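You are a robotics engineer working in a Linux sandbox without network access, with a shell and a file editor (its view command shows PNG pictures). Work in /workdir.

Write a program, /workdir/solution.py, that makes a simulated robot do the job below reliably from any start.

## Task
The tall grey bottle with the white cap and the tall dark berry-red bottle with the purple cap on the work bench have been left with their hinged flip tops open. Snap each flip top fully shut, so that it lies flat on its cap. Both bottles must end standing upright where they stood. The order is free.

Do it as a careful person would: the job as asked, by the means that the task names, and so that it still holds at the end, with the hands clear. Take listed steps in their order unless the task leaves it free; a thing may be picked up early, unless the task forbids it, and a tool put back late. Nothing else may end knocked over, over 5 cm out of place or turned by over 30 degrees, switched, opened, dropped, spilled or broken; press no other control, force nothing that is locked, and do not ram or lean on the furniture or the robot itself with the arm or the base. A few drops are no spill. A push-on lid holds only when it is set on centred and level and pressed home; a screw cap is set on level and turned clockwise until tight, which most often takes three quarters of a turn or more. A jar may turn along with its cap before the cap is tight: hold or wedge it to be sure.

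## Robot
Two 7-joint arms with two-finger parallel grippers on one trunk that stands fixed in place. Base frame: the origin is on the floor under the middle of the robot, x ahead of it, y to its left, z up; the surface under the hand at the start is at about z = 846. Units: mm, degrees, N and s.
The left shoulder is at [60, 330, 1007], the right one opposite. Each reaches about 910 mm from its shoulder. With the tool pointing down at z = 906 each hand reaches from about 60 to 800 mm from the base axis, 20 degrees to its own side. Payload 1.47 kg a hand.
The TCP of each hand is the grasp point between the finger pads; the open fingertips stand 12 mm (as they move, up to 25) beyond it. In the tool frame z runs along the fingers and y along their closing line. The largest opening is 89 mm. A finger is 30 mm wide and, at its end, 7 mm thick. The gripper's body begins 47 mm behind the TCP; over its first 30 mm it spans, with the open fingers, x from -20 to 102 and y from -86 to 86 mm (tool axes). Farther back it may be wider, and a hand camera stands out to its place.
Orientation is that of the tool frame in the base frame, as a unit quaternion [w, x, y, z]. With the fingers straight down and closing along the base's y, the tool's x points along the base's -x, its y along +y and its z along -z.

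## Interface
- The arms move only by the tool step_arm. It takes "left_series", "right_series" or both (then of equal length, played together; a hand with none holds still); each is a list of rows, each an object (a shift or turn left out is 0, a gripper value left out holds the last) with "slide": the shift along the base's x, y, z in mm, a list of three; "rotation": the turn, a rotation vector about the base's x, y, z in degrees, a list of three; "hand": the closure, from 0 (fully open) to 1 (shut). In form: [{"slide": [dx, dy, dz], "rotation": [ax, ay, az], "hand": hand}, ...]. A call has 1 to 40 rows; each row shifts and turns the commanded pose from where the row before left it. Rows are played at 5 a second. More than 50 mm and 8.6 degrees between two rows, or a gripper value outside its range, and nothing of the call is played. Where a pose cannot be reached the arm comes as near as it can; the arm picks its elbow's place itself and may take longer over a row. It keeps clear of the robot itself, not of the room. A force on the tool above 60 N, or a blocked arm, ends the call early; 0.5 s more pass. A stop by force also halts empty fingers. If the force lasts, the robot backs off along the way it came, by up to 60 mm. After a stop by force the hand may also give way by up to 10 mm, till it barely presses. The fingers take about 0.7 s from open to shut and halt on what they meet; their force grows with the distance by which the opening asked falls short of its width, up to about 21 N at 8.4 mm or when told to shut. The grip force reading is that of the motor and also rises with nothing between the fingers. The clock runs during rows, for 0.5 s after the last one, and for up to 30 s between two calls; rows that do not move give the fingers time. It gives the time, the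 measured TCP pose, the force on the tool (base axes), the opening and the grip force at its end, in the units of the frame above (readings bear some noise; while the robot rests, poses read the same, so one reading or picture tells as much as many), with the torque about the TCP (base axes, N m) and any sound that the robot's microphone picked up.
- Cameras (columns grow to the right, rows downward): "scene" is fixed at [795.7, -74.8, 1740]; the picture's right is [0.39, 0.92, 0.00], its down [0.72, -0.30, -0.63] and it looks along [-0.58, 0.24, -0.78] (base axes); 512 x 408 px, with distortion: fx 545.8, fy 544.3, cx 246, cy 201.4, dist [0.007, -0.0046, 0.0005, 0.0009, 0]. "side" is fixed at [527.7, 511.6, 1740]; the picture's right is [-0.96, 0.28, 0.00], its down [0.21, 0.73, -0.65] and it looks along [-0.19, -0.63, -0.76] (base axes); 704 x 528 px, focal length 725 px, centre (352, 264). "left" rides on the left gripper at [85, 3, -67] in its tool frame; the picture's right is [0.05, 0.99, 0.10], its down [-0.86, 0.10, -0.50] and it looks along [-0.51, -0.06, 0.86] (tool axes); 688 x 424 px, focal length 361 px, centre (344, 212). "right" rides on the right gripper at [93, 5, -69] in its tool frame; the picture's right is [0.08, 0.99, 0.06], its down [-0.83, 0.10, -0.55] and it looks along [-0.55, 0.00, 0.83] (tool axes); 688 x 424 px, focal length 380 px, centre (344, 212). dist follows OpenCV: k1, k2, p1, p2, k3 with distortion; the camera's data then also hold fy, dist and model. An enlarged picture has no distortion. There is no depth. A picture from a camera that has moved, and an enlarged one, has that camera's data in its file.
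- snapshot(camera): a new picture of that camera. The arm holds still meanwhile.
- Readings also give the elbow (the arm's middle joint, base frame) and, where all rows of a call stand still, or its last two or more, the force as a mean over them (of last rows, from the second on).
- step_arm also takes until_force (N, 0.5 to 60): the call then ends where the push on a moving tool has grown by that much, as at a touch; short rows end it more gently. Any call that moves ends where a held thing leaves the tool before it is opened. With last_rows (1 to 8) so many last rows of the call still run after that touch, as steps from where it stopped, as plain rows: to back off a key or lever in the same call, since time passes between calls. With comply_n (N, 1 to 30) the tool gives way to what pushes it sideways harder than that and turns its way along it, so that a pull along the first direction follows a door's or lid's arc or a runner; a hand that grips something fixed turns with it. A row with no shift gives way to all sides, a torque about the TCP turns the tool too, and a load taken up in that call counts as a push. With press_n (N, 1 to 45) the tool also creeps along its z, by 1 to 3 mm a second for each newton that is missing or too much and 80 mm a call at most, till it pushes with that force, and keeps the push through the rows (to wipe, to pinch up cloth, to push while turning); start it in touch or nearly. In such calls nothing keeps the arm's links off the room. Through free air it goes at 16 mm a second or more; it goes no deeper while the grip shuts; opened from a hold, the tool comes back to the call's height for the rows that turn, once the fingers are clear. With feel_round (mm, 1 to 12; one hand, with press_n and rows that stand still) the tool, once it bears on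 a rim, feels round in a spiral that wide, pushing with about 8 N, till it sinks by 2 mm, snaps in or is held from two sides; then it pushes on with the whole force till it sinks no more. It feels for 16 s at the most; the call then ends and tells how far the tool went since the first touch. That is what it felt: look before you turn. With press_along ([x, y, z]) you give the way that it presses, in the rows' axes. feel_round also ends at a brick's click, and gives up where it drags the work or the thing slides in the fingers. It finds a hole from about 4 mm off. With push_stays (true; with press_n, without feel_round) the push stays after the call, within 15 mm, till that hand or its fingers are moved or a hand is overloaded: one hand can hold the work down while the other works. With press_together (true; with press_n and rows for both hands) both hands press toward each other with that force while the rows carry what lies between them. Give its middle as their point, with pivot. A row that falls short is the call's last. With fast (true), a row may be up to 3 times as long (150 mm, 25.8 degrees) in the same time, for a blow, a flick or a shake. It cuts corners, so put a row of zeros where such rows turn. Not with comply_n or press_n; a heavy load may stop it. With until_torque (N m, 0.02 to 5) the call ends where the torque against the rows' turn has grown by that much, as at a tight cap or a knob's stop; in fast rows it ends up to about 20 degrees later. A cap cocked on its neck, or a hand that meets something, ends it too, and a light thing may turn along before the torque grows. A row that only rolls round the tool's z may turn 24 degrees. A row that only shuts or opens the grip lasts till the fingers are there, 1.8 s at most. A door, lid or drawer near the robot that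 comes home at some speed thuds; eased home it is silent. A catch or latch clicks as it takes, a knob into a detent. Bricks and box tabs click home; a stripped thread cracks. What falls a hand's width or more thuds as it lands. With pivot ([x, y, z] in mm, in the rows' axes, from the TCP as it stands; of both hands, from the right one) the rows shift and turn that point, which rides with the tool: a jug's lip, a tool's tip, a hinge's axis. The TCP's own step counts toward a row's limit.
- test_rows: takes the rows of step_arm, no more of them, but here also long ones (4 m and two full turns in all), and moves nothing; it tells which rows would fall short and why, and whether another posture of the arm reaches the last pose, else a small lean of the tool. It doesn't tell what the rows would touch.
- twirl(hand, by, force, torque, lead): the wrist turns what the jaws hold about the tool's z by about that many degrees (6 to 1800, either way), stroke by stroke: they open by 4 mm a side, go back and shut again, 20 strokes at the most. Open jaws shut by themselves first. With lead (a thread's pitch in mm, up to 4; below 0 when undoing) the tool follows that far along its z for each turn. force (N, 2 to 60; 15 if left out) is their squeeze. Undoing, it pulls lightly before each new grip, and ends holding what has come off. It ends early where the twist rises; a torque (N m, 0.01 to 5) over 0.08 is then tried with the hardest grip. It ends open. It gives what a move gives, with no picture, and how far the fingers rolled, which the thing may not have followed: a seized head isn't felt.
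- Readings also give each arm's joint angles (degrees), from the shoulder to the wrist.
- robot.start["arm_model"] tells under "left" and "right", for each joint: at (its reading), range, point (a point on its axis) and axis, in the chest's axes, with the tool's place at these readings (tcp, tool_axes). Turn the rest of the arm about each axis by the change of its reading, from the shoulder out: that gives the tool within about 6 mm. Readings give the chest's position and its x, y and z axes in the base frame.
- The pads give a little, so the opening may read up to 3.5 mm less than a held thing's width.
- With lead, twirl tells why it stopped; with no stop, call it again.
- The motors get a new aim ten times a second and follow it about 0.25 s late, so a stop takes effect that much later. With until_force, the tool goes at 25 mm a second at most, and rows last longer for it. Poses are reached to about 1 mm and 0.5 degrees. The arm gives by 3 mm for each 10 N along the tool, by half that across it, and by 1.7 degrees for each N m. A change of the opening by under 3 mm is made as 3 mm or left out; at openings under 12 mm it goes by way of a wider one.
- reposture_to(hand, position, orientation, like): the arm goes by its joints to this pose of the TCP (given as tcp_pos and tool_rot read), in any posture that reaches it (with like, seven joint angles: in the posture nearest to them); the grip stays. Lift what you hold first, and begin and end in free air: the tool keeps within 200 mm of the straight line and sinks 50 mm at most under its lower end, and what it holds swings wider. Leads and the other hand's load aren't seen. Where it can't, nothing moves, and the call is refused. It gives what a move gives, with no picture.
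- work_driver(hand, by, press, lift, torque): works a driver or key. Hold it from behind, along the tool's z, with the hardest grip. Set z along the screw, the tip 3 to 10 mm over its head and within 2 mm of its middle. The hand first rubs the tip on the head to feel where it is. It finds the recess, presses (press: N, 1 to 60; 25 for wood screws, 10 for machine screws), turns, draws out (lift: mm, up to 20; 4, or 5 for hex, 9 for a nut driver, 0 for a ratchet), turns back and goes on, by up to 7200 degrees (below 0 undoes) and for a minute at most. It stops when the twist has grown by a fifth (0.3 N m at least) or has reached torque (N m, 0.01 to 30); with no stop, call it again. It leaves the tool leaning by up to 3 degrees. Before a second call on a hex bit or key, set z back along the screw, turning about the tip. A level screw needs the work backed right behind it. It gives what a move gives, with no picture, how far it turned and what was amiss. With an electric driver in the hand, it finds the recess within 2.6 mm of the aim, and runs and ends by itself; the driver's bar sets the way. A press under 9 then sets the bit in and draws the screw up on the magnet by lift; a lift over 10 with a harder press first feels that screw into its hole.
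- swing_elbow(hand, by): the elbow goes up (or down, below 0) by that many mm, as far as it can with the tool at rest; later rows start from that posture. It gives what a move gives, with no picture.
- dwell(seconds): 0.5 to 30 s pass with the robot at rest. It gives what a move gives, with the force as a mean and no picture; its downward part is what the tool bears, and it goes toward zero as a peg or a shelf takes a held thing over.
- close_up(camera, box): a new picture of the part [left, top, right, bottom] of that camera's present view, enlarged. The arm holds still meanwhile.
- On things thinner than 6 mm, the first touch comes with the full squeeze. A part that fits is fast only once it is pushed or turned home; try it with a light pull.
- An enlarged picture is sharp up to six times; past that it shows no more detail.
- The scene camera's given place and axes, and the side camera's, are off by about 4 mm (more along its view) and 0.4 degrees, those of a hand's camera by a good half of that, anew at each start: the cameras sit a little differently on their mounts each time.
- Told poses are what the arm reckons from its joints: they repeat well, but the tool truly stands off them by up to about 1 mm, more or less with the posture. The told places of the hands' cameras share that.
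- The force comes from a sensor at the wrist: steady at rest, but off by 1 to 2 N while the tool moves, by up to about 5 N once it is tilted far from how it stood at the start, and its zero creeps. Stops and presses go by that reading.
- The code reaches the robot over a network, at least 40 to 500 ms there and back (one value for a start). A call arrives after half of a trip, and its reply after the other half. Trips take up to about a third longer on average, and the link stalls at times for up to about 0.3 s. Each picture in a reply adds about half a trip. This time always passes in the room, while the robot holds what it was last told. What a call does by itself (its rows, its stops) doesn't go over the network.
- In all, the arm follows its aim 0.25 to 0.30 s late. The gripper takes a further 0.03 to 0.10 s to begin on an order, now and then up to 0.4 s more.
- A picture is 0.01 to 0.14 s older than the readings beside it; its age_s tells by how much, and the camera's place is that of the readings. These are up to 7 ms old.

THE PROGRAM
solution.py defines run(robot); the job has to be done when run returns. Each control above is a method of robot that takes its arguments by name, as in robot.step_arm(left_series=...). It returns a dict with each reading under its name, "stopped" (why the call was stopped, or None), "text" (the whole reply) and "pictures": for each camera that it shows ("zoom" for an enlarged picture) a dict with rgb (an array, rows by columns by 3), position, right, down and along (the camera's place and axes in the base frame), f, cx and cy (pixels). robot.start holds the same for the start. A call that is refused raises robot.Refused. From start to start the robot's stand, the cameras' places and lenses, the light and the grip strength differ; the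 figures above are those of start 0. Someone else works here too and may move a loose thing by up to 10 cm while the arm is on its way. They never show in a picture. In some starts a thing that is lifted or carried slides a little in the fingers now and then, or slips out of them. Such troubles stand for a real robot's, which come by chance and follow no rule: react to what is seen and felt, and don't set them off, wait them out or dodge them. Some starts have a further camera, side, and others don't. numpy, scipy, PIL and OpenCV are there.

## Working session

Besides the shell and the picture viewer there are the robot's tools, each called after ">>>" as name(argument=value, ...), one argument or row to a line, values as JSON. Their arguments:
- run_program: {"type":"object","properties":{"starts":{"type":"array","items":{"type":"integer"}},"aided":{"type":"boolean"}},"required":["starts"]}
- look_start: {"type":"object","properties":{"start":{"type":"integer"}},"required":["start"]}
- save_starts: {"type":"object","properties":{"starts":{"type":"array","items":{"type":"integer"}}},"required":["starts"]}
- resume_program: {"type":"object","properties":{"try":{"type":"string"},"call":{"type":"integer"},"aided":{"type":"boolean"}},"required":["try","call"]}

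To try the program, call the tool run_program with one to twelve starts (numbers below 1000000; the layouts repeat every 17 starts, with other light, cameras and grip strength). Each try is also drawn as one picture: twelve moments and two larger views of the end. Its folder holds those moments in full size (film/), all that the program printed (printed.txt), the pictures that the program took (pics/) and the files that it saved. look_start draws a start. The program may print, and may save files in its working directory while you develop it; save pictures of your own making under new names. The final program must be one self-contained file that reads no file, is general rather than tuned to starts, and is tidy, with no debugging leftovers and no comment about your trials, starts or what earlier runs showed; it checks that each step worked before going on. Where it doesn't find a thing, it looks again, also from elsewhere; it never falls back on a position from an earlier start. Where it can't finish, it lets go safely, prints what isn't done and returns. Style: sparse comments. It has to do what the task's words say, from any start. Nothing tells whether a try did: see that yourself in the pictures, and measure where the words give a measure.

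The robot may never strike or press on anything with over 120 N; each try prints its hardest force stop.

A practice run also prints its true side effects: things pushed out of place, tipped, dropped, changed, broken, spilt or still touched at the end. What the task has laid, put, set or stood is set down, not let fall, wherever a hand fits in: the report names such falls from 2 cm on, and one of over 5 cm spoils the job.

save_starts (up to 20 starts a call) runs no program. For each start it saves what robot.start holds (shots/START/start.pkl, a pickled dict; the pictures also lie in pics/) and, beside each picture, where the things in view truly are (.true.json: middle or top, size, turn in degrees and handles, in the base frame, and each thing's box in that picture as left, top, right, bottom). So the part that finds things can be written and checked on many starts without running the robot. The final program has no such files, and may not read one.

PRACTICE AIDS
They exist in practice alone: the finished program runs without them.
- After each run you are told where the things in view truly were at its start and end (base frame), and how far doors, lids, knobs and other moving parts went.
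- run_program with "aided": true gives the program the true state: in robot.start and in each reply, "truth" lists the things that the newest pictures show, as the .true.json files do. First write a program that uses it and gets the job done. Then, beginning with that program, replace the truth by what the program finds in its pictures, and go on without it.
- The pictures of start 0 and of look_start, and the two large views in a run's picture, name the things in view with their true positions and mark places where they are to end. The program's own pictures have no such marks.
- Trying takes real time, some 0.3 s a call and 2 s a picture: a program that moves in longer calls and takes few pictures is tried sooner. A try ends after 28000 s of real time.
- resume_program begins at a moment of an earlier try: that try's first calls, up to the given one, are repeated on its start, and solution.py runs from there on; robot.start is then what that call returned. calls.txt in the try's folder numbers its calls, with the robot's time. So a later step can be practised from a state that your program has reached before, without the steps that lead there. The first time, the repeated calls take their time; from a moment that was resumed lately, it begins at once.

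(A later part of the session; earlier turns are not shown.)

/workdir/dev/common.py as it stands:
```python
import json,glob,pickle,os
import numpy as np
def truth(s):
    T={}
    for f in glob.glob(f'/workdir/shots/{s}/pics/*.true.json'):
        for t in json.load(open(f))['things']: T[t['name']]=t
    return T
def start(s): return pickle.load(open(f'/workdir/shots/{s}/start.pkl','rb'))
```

View /workdir/dev/m0.png

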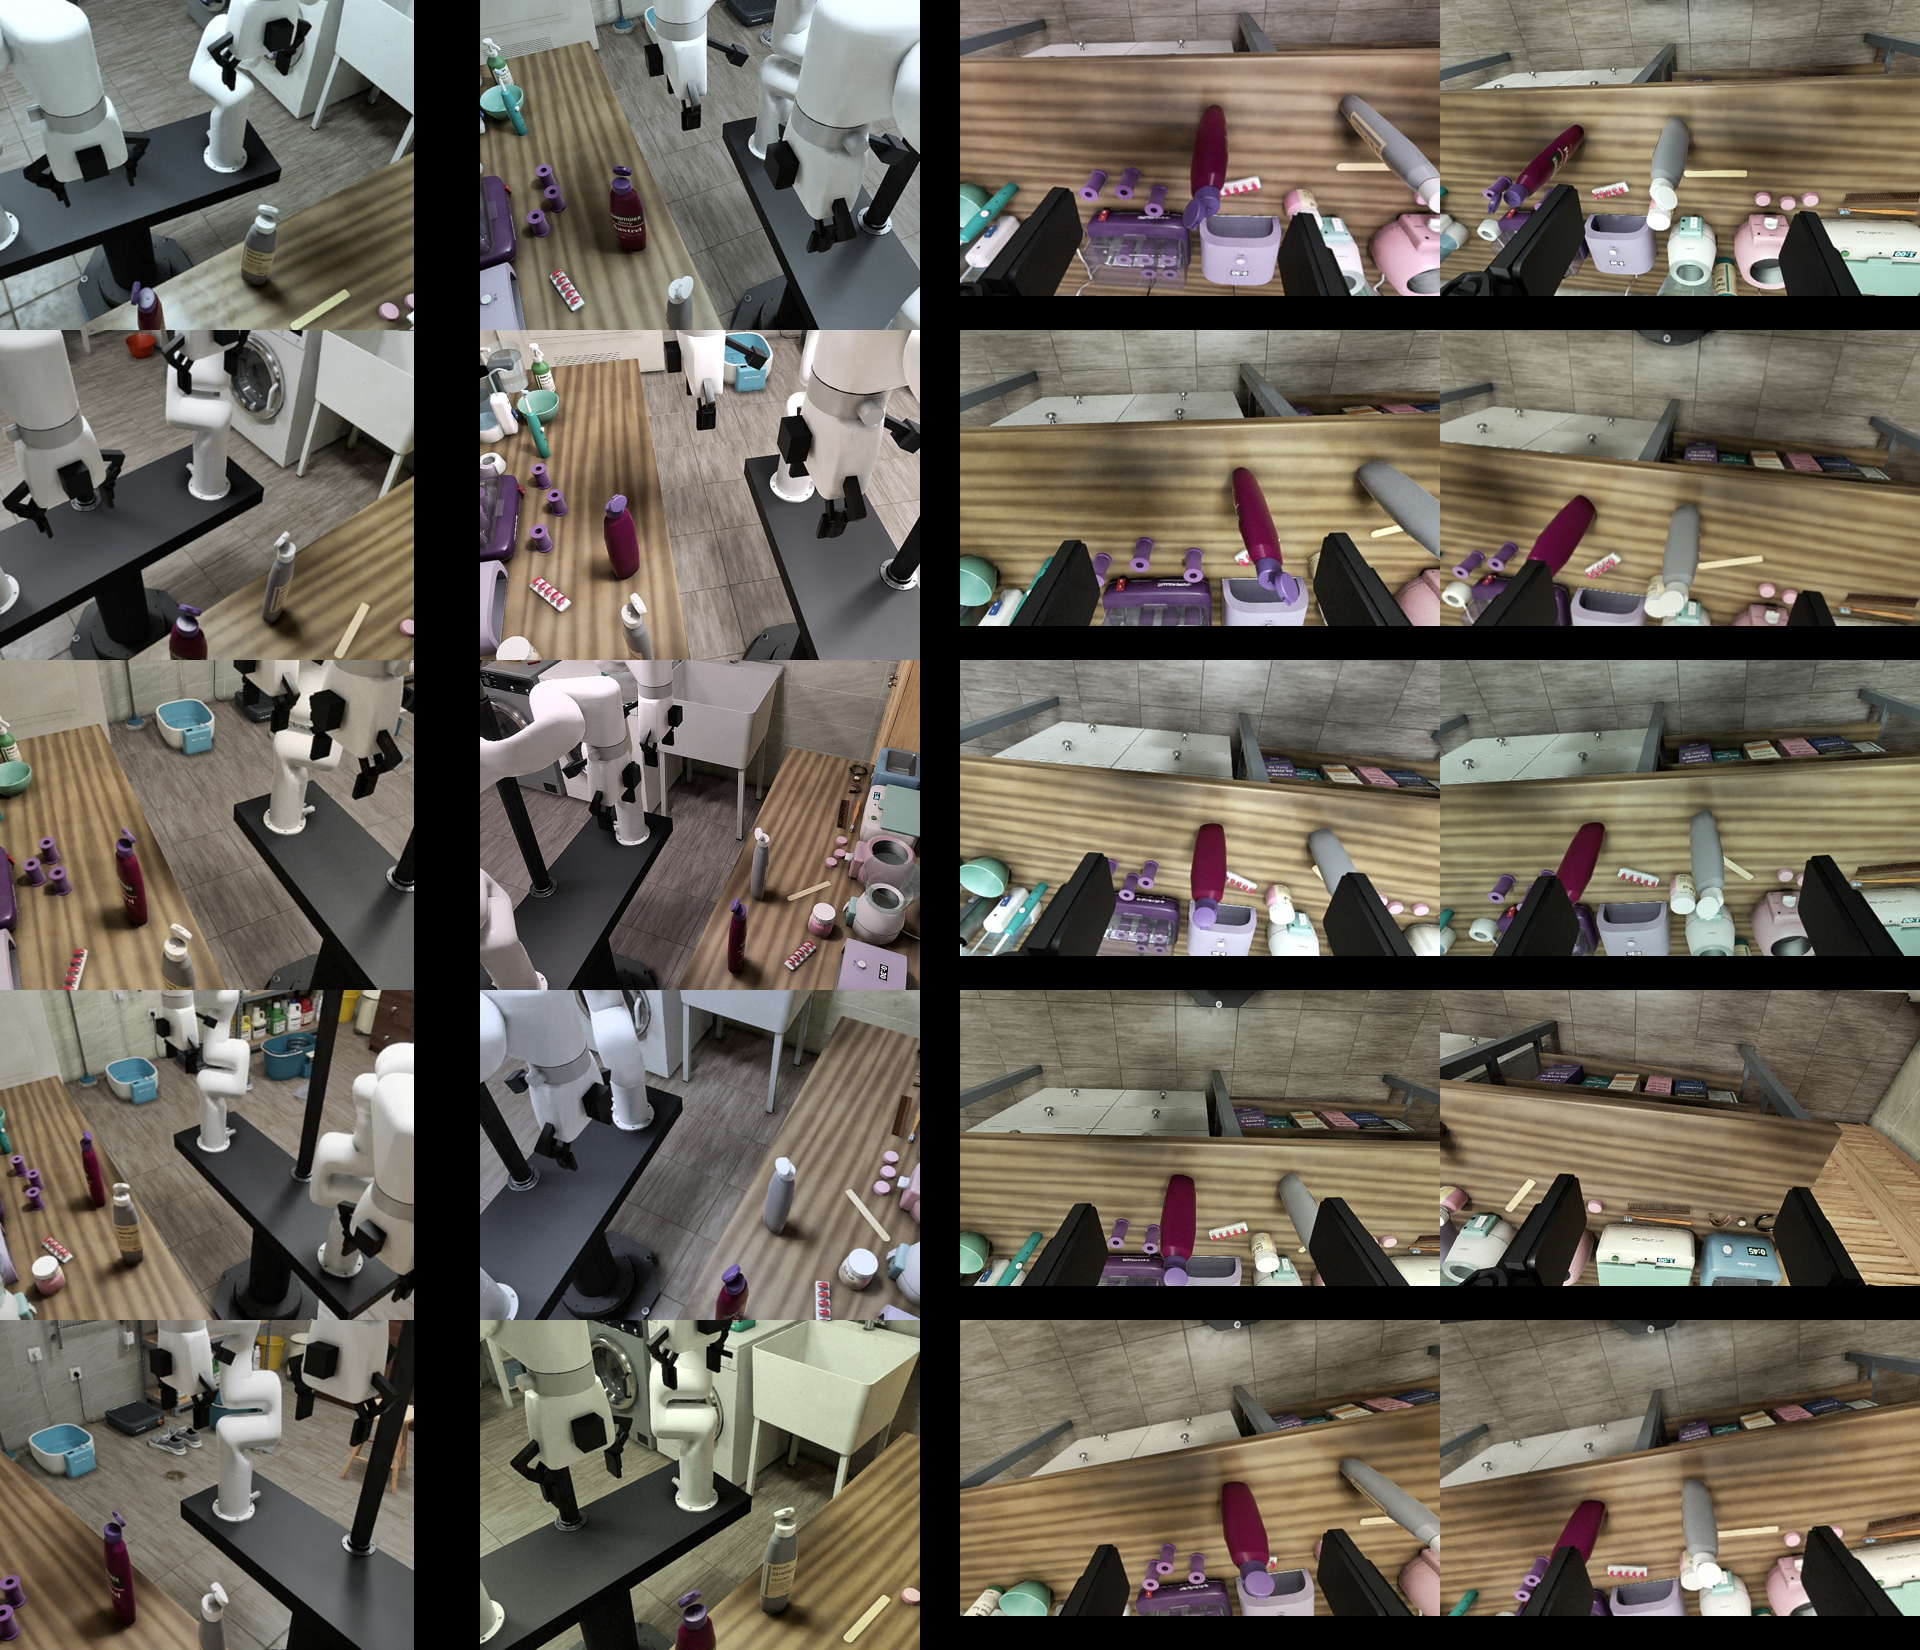

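View /workdir/dev/m1.png

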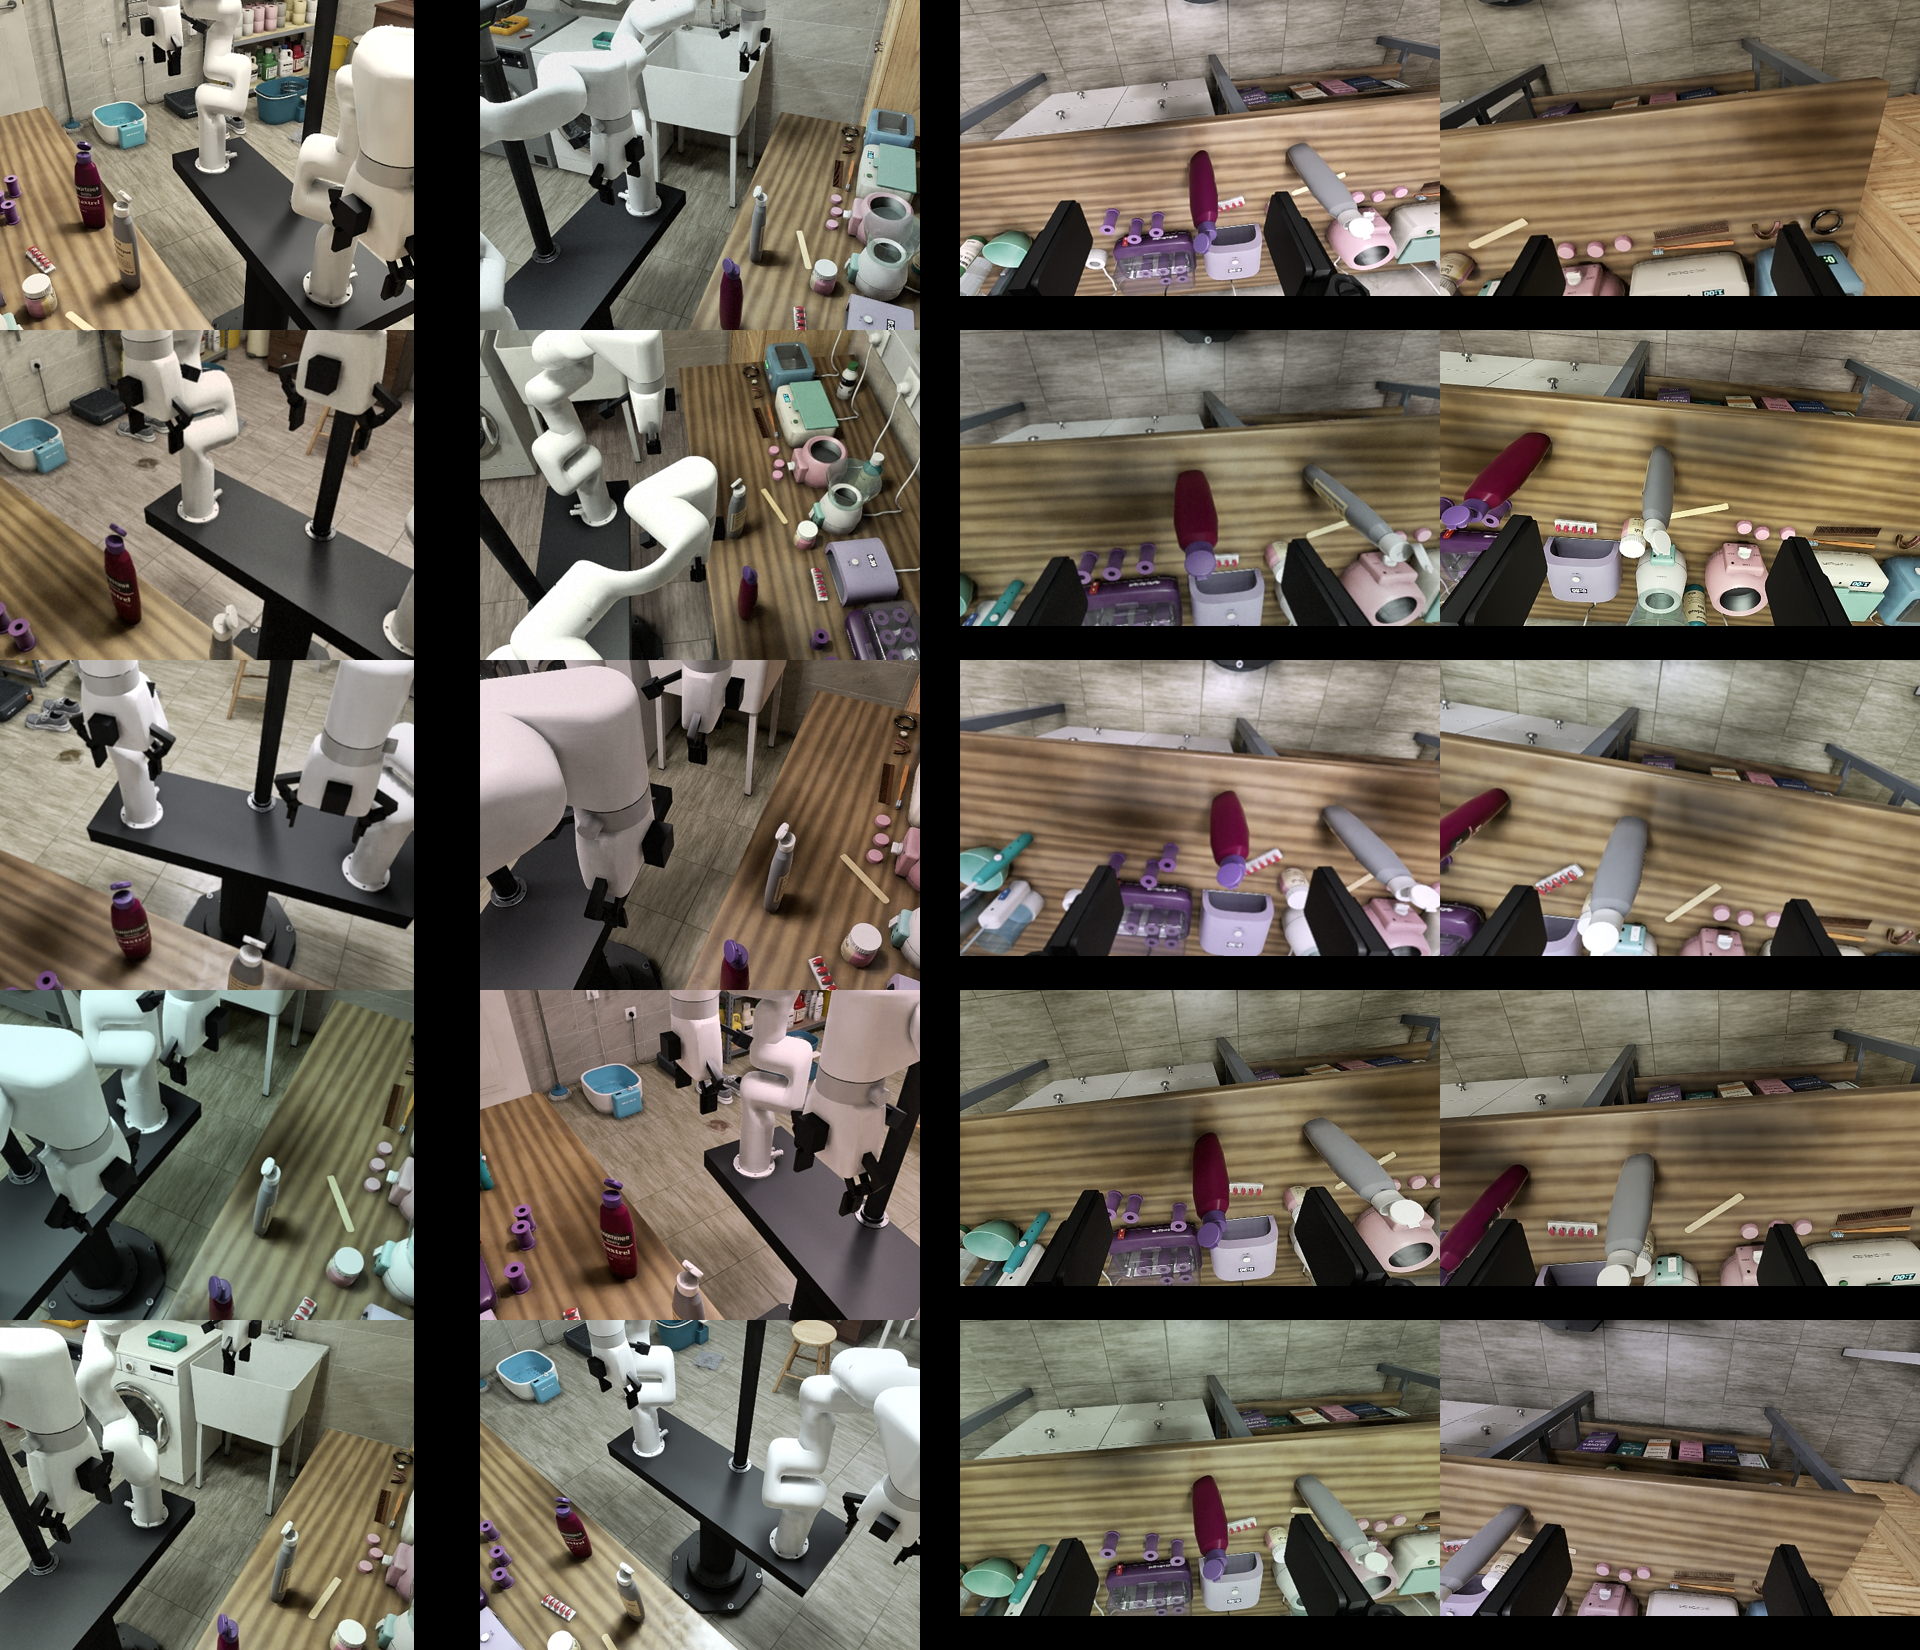

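View /workdir/dev/m2.png

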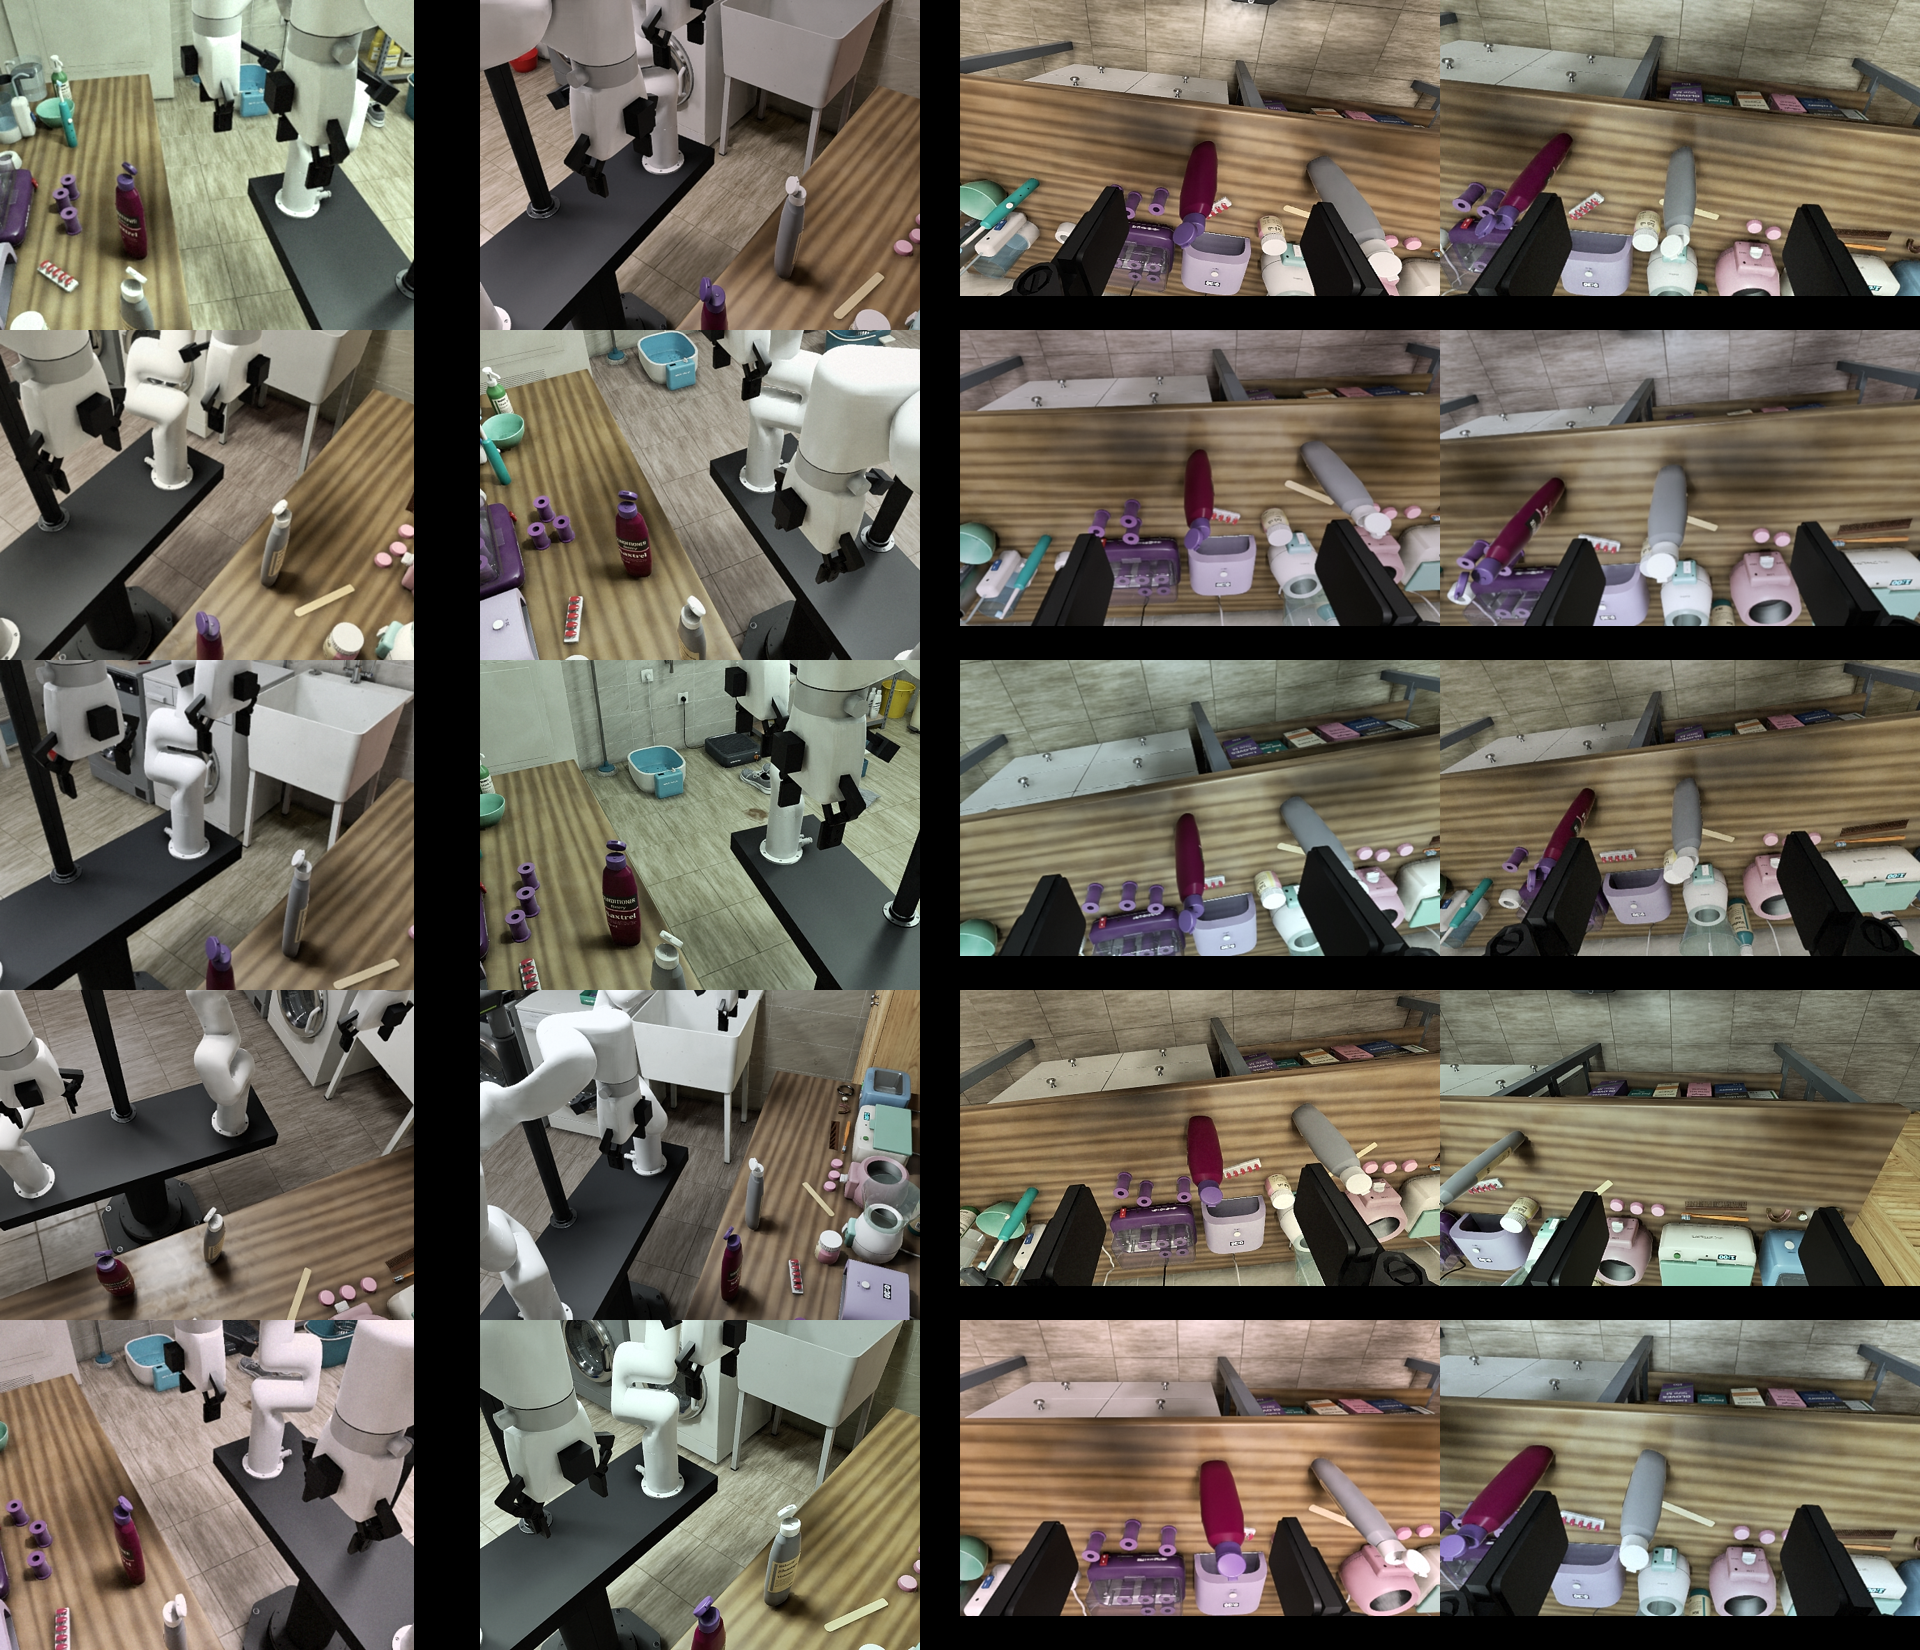

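View /workdir/dev/m3.png

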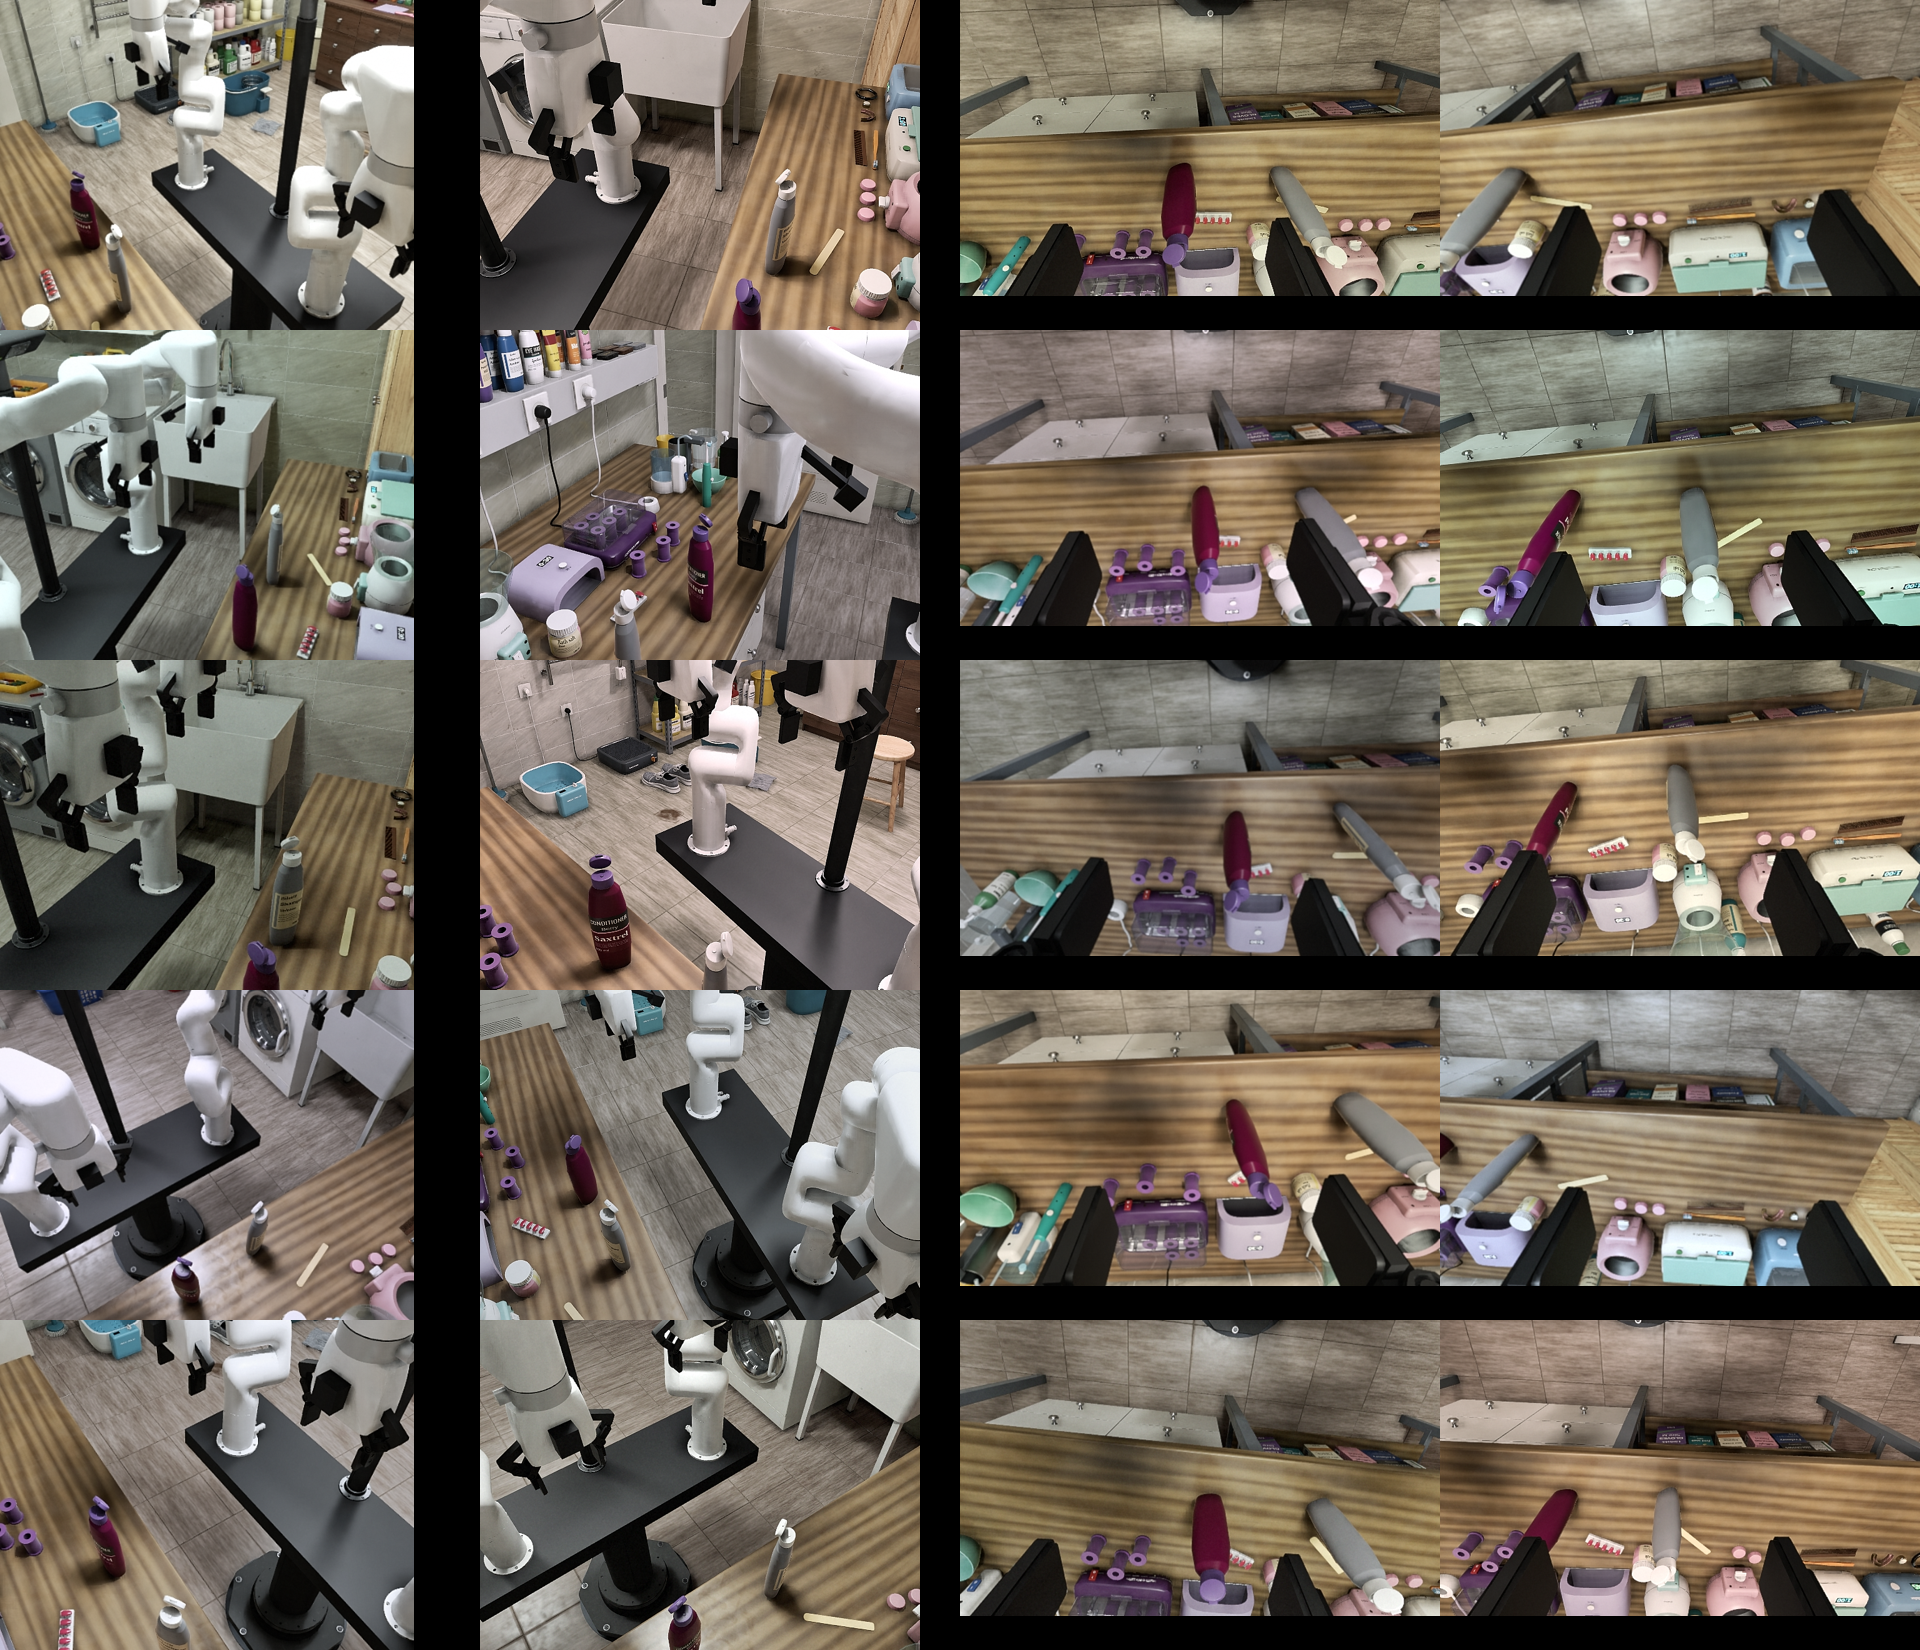

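```bash
cd /workdir; cat > dev/base.py <<'E'
import pickle
import numpy as np
from scipy.spatial.transform import Rotation as Rot

DOWN = Rot.from_quat([0, 1, 0, 0])
def tool(yaw=0, pitch=0):
    return Rot.from_euler('z', yaw, degrees=True) * Rot.from_euler('y', -pitch, degrees=True) * DOWN

class Bot:
    def __init__(s, robot):
        s.r = robot; s.last = robot.start; s.log = []; s.T = {}
        s.note(robot.start)
    def note(s, rep):
        for t in rep.get('truth', []) if isinstance(rep.get('truth', []), list) else rep['truth']['things']:
            s.T[t['name']] = t
        if 'left_tcp_pos' in rep: s.last = rep
        return rep
    def pose(s, h):
        q = s.last[h + '_tool_rot']
        return np.array(s.last[h + '_tcp_pos'], float), Rot.from_quat([q[1], q[2], q[3], q[0]])
    def move(s, h, p, R=None, hand=None, step=40, **kw):
        p0, R0 = s.pose(h)
        d = np.array(p, float) - p0
        rv = np.degrees((R * R0.inv()).as_rotvec()) if R is not None else np.zeros(3)
        n = int(max(1, np.ceil(np.linalg.norm(d) / step), np.ceil(np.linalg.norm(rv) / 8)))
        row = {'slide': (d / n).tolist(), 'rotation': (rv / n).tolist()}
        if hand is not None: row['hand'] = hand
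        rep = s.note(s.r.step_arm(**{h + '_series': [row] * n}, **kw))
        return rep
    def keep(s, rep, tag):
        s.log.append(dict(tag=tag, rep=rep, state={k: v for k, v in s.last.items() if k != 'pictures'}, T=dict(s.T)))
        return rep
    def snap(s, c, tag=''):
        return s.keep(s.note(s.r.snapshot(camera=c)), tag)['pictures'][c]
    def zoom(s, c, box, tag=''):
        return s.keep(s.note(s.r.close_up(camera=c, box=[int(b) for b in box])), tag)['pictures']['zoom']
    def save(s):
        pickle.dump(s.log, open('log.pkl', 'wb'))

def proj(c, P):
    d = np.asarray(P, float) - c['position']
    z = d @ c['along']
    return np.stack([c['cx'] + c['f'] * (d @ c['right']) / z, c['cy'] + c.get('fy', c['f']) * (d @ c['down']) / z], -1)
E
cat dev/base.py > solution.py; cat >> solution.py <<'E'

def run(robot):
    b = Bot(robot)
    print(robot.start['truth'])
    try:
        for h, n in [('left', 'shampoo'), ('right', 'conditioner')]:
            t = b.T[n + ' bottle']
            top = np.array(t['centre'][:2] + [t['foot_top_z'][1]])
            home = b.pose(h)[0]
            yaws = [-41, 20] if h == 'left' else [65, -25]
            for yaw in yaws:
                R = tool(yaw, 55)
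                u = np.array([np.cos(np.radians(yaw)), np.sin(np.radians(yaw)), 0])
                rep = b.move(h, top - 170 * u + [0, 0, 80], R)
                rep = b.move(h, top - 170 * u + [0, 0, -30], R)
                print(rep['text'], list(rep), list(rep['pictures']))
                c = b.snap(h, n)
                rep = b.move(h, top - 80 * u + [0, 0, 50], R)
                c = b.snap(h, n)
                x, y = proj(c, top)
                b.zoom(h, [x - 100, y - 100, x + 100, y + 100], n)
                print(b.log[-1]['rep']['text'], list(b.log[-1]['rep']), {k: (v if k != 'rgb' else v.shape) for k, v in b.log[-1]['rep']['pictures']['zoom'].items()})
                rep = b.move(h, top - 170 * u + [0, 0, 80], R)
            b.move(h, [320, 350 if h == 'left' else -350, 1250], DOWN)
        b.move('left', [420, 100, 1220], DOWN, hand=1)
        b.snap('left', 'shut')
        b.move('right', [420, 0, 1250], tool(90, 58))
        b.snap('right', 'fingers')
        b.move('left', [420, 100, 1220], tool(-90, 0), hand=1)
        b.snap('right', 'fingers')
    finally:
        b.save()
E
```

```text
(no output)
```

>>> run_program(
  starts=[0],
  aided=true,
)

```text
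start 0: the program ran to its end; ended at 46 s after 36 calls; force stops 0; side effects: none; picture: runs/002_start0/film.png
truly, at the start (base frame, mm): shampoo flip top middle [458.0, 206.0, 1092.0], turned to 70.1 degrees (shut 0.0, open 150.0); conditioner flip top middle [510.0, -55.0, 1087.0], turned to 75.3 degrees (shut 0.0, open 150.0); conditioner bottle middle [517.0, -41.0, 959.0], turned 155.0 degrees; shampoo bottle middle [469.0, 197.0, 961.0], turned 49.0 degrees
truly, at the end (base frame, mm): shampoo flip top middle [458.0, 206.0, 1092.0], turned to 70.1 degrees (shut 0.0, open 150.0); conditioner flip top middle [510.0, -55.0, 1087.0], turned to 75.3 degrees (shut 0.0, open 150.0); shampoo bottle middle [469.0, 197.0, 961.0], turned 49.0 degrees; conditioner bottle middle [517.0, -41.0, 959.0], turned 155.0 degrees; lid middle [692.0, 168.0, 915.0], turned -142.0 degrees; bath salt jar middle [692.0, 168.0, 883.0], turned -142.0 degrees
truly, parts that move: shampoo flip top turns from 0 (shut) to 150 (open) degrees: 70.1 at the start, 70.1 to 70.1 on the way, 70.1 at the end; conditioner flip top turns from 0 (shut) to 150 (open) degrees: 75.3 at the start, 75.3 to 75.3 on the way, 75.3 at the end; wax warmer dial turns from 0 (shut) to 180 (open) degrees: 0 at the start, 0 to 0 on the way, 0 at the end; face steamer switch turns from -12 (shut) to 12 (open) degrees: -12 at the start, -12 to -12 on the way, -12 at the end; roller set switch turns from -12 (shut) to 12 (open) degrees: -12 at the start, -12 to -12 on the way, -12 at the end; electric toothbrush start button slides from 0 (shut) to 2 (open) mm: -0 at the start, -0 to -0 on the way, -0 at the end; nail lamp start button slides from 0 (shut) to 2 (open) mm: -0 at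 the start, -0 to -0 on the way, -0 at the end; roller set lid turns from 0 (shut) to 105 (open) degrees: -0 at the start, -0 to -0 on the way, -0 at the end
, 1.0, 0.0], [0.0, 0.0, 1.0]] ['stopped', 'text', 'time', 'left_tcp_pos', 'left_tool_rot', 'left_force', 'left_wrist_torque', 'left_grip_width', 'left_grasp_force', 'left_joint angles', 'left_elbow', 'right_tcp_pos', 'right_tool_rot', 'right_force', 'right_wrist_torque', 'right_grip_width', 'right_grasp_force', 'right_joint angles', 'right_elbow', 'right hand out of reach, approached as far as the arm can', "right joints allow a turn about the tool's z of", 'chest position', 'chest axes', 'truth', 'pictures'] []
2.12 times; it has an f, cx and cy of its own ['stopped', 'text', '2.12 times; it has an f, cx and cy of its own', 'truth', 'pictures'] {'position': array([ 431.3, -210.9, 1086.3]), 'right': array([-0.9014,  0.4212, -0.0999]), 'down': array([-0.0764,  0.0723,  0.9944]), 'along': array([ 0.4261,  0.9041, -0.033 ]), 'f': 805.0, 'cx': 365.2, 'cy': 250.2, 'age_s': 0.039, 'rgb': (424, 688, 3)}
time: 29.5
left_tcp_pos: [319.7, 350.3, 1250.8]
left_tool_rot: [0.001, 0.002, 1.0, 0.001]
left_force: [0.2, -0.1, 0.1]
left_wrist_torque: [0.02, 0.04, 0.01]
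left_grip_width: 88.8
left_grasp_force: 0.1
left_joint angles: [56.8, -38.6, -27.9, 94.1, -19.7, 119.4, -155.9]
left_elbow: [0.1, 466.2, 1264.9]
right_tcp_pos: [362.9, 31.0, 1040.3]
right_tool_rot: [0.45, 0.194, 0.866, -0.099]
right_force: [1.5, -0.4, 2.4]
right_wrist_torque: [0.14, 0.42, 0.04]
right_grip_width: 88.8
right_grasp_force: 0.0
right_joint angles: [139.4, 0.1, -65.7, 117.4, -54.8, 81.1, -62.4]
right_elbow: [74.0, -279.0, 1299.9]
right joints allow a turn about the tool's z of: [270.0, -110.0]
chest position: [0.1, -0.0, 1007.0]
chest axes: [[1.0, 0.0, 0.0], [0.0, 1.0, 0.0001], [0.0, -0.0001, 1.0]] ['stopped', 'text', 'time', 'left_tcp_pos', 'left_tool_rot', 'left_force', 'left_wrist_torque', 'left_grip_width', 'left_grasp_force', 'left_joint angles', 'left_elbow', 'right_tcp_pos', 'right_tool_rot', 'right_force', 'right_wrist_torque', 'right_grip_width', 'right_grasp_force', 'right_joint angles', 'right_elbow', "right joints allow a turn about the tool's z of", 'chest position', 'chest axes', 'truth', 'pictures'] []
2.12 times; it has an f, cx and cy of its own ['stopped', 'text', '2.12 times; it has an f, cx and cy of its own', 'truth', 'pictures'] {'position': array([ 346.9,   44. , 1085.3]), 'right': array([ 0.4178,  0.9023, -0.1066]), 'down': array([0.0656, 0.087 , 0.994 ]), 'along': array([ 0.9061, -0.4223, -0.0229]), 'f': 805.0, 'cx': 363.1, 'cy': 256.5, 'age_s': 0.027, 'rgb': (424, 688, 3)}
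```

```bash
cd /workdir; ls runs/002_start0 runs/002_start0/pics; head -c 2500 runs/002_start0/printed.txt; cat runs/002_start0/calls.txt | cut -c1-200 | head -40
cat >> dev/common.py <<'E'
from PIL import Image
def montage(ims,cols,out,w=None):
    ims=[Image.fromarray(i) if isinstance(i,np.ndarray) else i for i in ims]
    if w: ims=[i.resize((w,int(i.height*w/i.width)),Image.LANCZOS) for i in ims]
    W=max(i.width for i in ims);H=max(i.height for i in ims)
    m=Image.new('RGB',(W*cols,H*((len(ims)+cols-1)//cols)))
    for k,i in enumerate(ims): m.paste(i,(k%cols*W,k//cols*H))
    m.save(out)
def log(run): return pickle.load(open(glob.glob(f'/workdir/runs/{run}*/**/log.pkl',recursive=True)[0],'rb'))
def pic(e): return list(e['rep']['pictures'].values())[0]
def proj(c, P):
    d = np.asarray(P, float) - c['position']
    z = d @ c['along']
    return np.stack([c['cx'] + c['f'] * (d @ c['right']) / z, c['cy'] + c.get('fy', c['f']) * (d @ c['down']) / z], -1)
E
cd dev; python3 -c "
from common import *
L=log('002')
montage([pic(e)['rgb'][::-1,::-1] for e in L],3,'m.png',600)"
```

```text
runs/002_start0:
calls.txt
film
film.png
log.pkl
pics
printed.txt
solution.py

runs/002_start0/pics:
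000_left.json
000_left.png
000_right.json
000_right.png
000_scene.json
000_scene.png
000_side.json
000_side.png
003_left.json
003_left.png
006_left.json
006_left.png
007_zoom.json
007_zoom.png
012_left.json
012_left.png
014_left.json
014_left.png
015_zoom.json
015_zoom.png
022_right.json
022_right.png
024_right.json
024_right.png
025_zoom.json
025_zoom.png
030_right.json
030_right.png
032_right.json
032_right.png
033_zoom.json
033_zoom.png
038_left.json
038_left.png
041_right.json
041_right.png
043_right.json
043_right.png
[{'name': 'shampoo flip top', 'centre': [458.0, 206.0, 1092.0], 'handles': [[462.0, 203.0, 1108.0]], 'moves': 'turns', 'axis': [-0.65, -0.76, 0.0], 'pivot': [458.0, 207.0, 1077.0], 'now': 70.1, 'shut_open': [0.0, 150.0]}, {'name': 'conditioner flip top', 'centre': [510.0, -55.0, 1087.0], 'handles': [[512.0, -52.0, 1103.0]], 'moves': 'turns', 'axis': [0.9, -0.43, 0.0], 'pivot': [511.0, -55.0, 1072.0], 'now': 75.3, 'shut_open': [0.0, 150.0]}, {'name': 'conditioner bottle', 'centre': [517.0, -41.0, 959.0], 'size': [66.0, 41.0, 225.0], 'yaw': 155.0, 'tilt': 0, 'foot_top_z': [846.0, 1071.0]}, {'name': 'shampoo bottle', 'centre': [469.0, 197.0, 961.0], 'size': [60.0, 37.0, 230.0], 'yaw': 49.0, 'tilt': 0, 'foot_top_z': [846.0, 1076.0]}]
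time: 3.7
left_tcp_pos: [341.3, 307.7, 1100.4]
left_tool_rot: [0.431, 0.308, 0.833, -0.162]
left_force: [0.3, -0.2, -0.1]
left_wrist_torque: [0.02, 0.02, 0.01]
left_grip_width: 88.8
left_grasp_force: 0.0
left_joint angles: [63.6, -115.7, -38.4, 159.3, -52.8, 76.3, -175.1]
left_elbow: [-35.9, 597.1, 917.1]
left hand out of reach, approached as far as the arm can: row 2 (row 2: joint 2, 7 at its end (1 is at the shoulder); short by 17.0 mm and 0.0 degrees)
right_tcp_pos: [387.2, -60.2, 1218.0]
right_tool_rot: [0.0, 0.001, 1.0, 0.0]
right_force: [0.2, 0.0, 0.2]
right_wrist_torque: [0.01, 0.03, 0.0]
right_grip_width: 88.8
right_grasp_force: 0.0
right_joint angles: [35.7, -3.0, 3.5, 78.2, 0.2, 104.8, -140.6]
right_elbow: [88.0, -306.0, 1301.8]
left joints allow a turn about the tool's z of: [0.0, -360.0]
chest position: [0.1, -0.0, 1007.0]
chest axes: [[1.0, 0.0, 0.0], [0.0, 1.0, 0.0], [0.0, 0.0, 1.0]] ['stopped', 'text', 'time', 'left_tcp_pos', 'left_tool_rot', 'left_force', 'left_wrist_torque', 'left_grip_width', 'left_grasp_force', 'left_joint angles', 'left_elbow', 'left hand out of reach, approached as far as the arm can', 'right_tcp_pos', 'right_tool_rot', 'right_force', 'right_wrist_torque', 'right_grip_width', 'right_grasp_force', 'right_joint angles', 'right_elbow', "left joints allow a turn about the tool's z of", 'chest position', 'chest axes', 'truth', 'pictures'] []
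2.12 times; it has an f, cx and cy of its own ['stopped', 'text', '2.12 times; it has an f, cx and cy of its own', 'truth', 'pictures'] {'position': array([ 332.8,  320.4, 1095.6]), 'right': array([ 0.6937,  0.7131, -0.1009]), 'down': array([0.1235, 0.0203, 0.9921]), 'along': array([ 0.7095, -0.7008, -0.0741]), 'f': 764.8, 'cx': 310.1, 'cy': 235.3, 'age_s': 0.01 2.5 s step_arm
2 3.7 s step_arm
3 3.9 s snapshot
4 5.2 s step_arm
5 5.4 s snapshot
6 5.6 s close_up
7 6.9 s step_arm
8 9.4 s step_arm
9 10.7 s step_arm
10 10.8 s snapshot
11 12.3 s step_arm
12 12.4 s snapshot
13 12.6 s close_up
14 14.0 s step_arm
15 16.2 s step_arm
16 19.9 s step_arm
17 21.6 s step_arm
18 21.8 s snapshot
19 23.1 s step_arm
20 23.2 s snapshot
21 23.4 s close_up
22 24.8 s step_arm
23 28.0 s step_arm
24 29.5 s step_arm
25 29.7 s snapshot
26 31.2 s step_arm
27 31.4 s snapshot
28 31.5 s close_up
29 32.9 s step_arm
30 35.6 s step_arm
31 37.7 s step_arm
32 37.8 s snapshot
33 41.3 s step_arm
34 41.5 s snapshot
35 45.5 s step_arm
36 45.8 s snapshot
```

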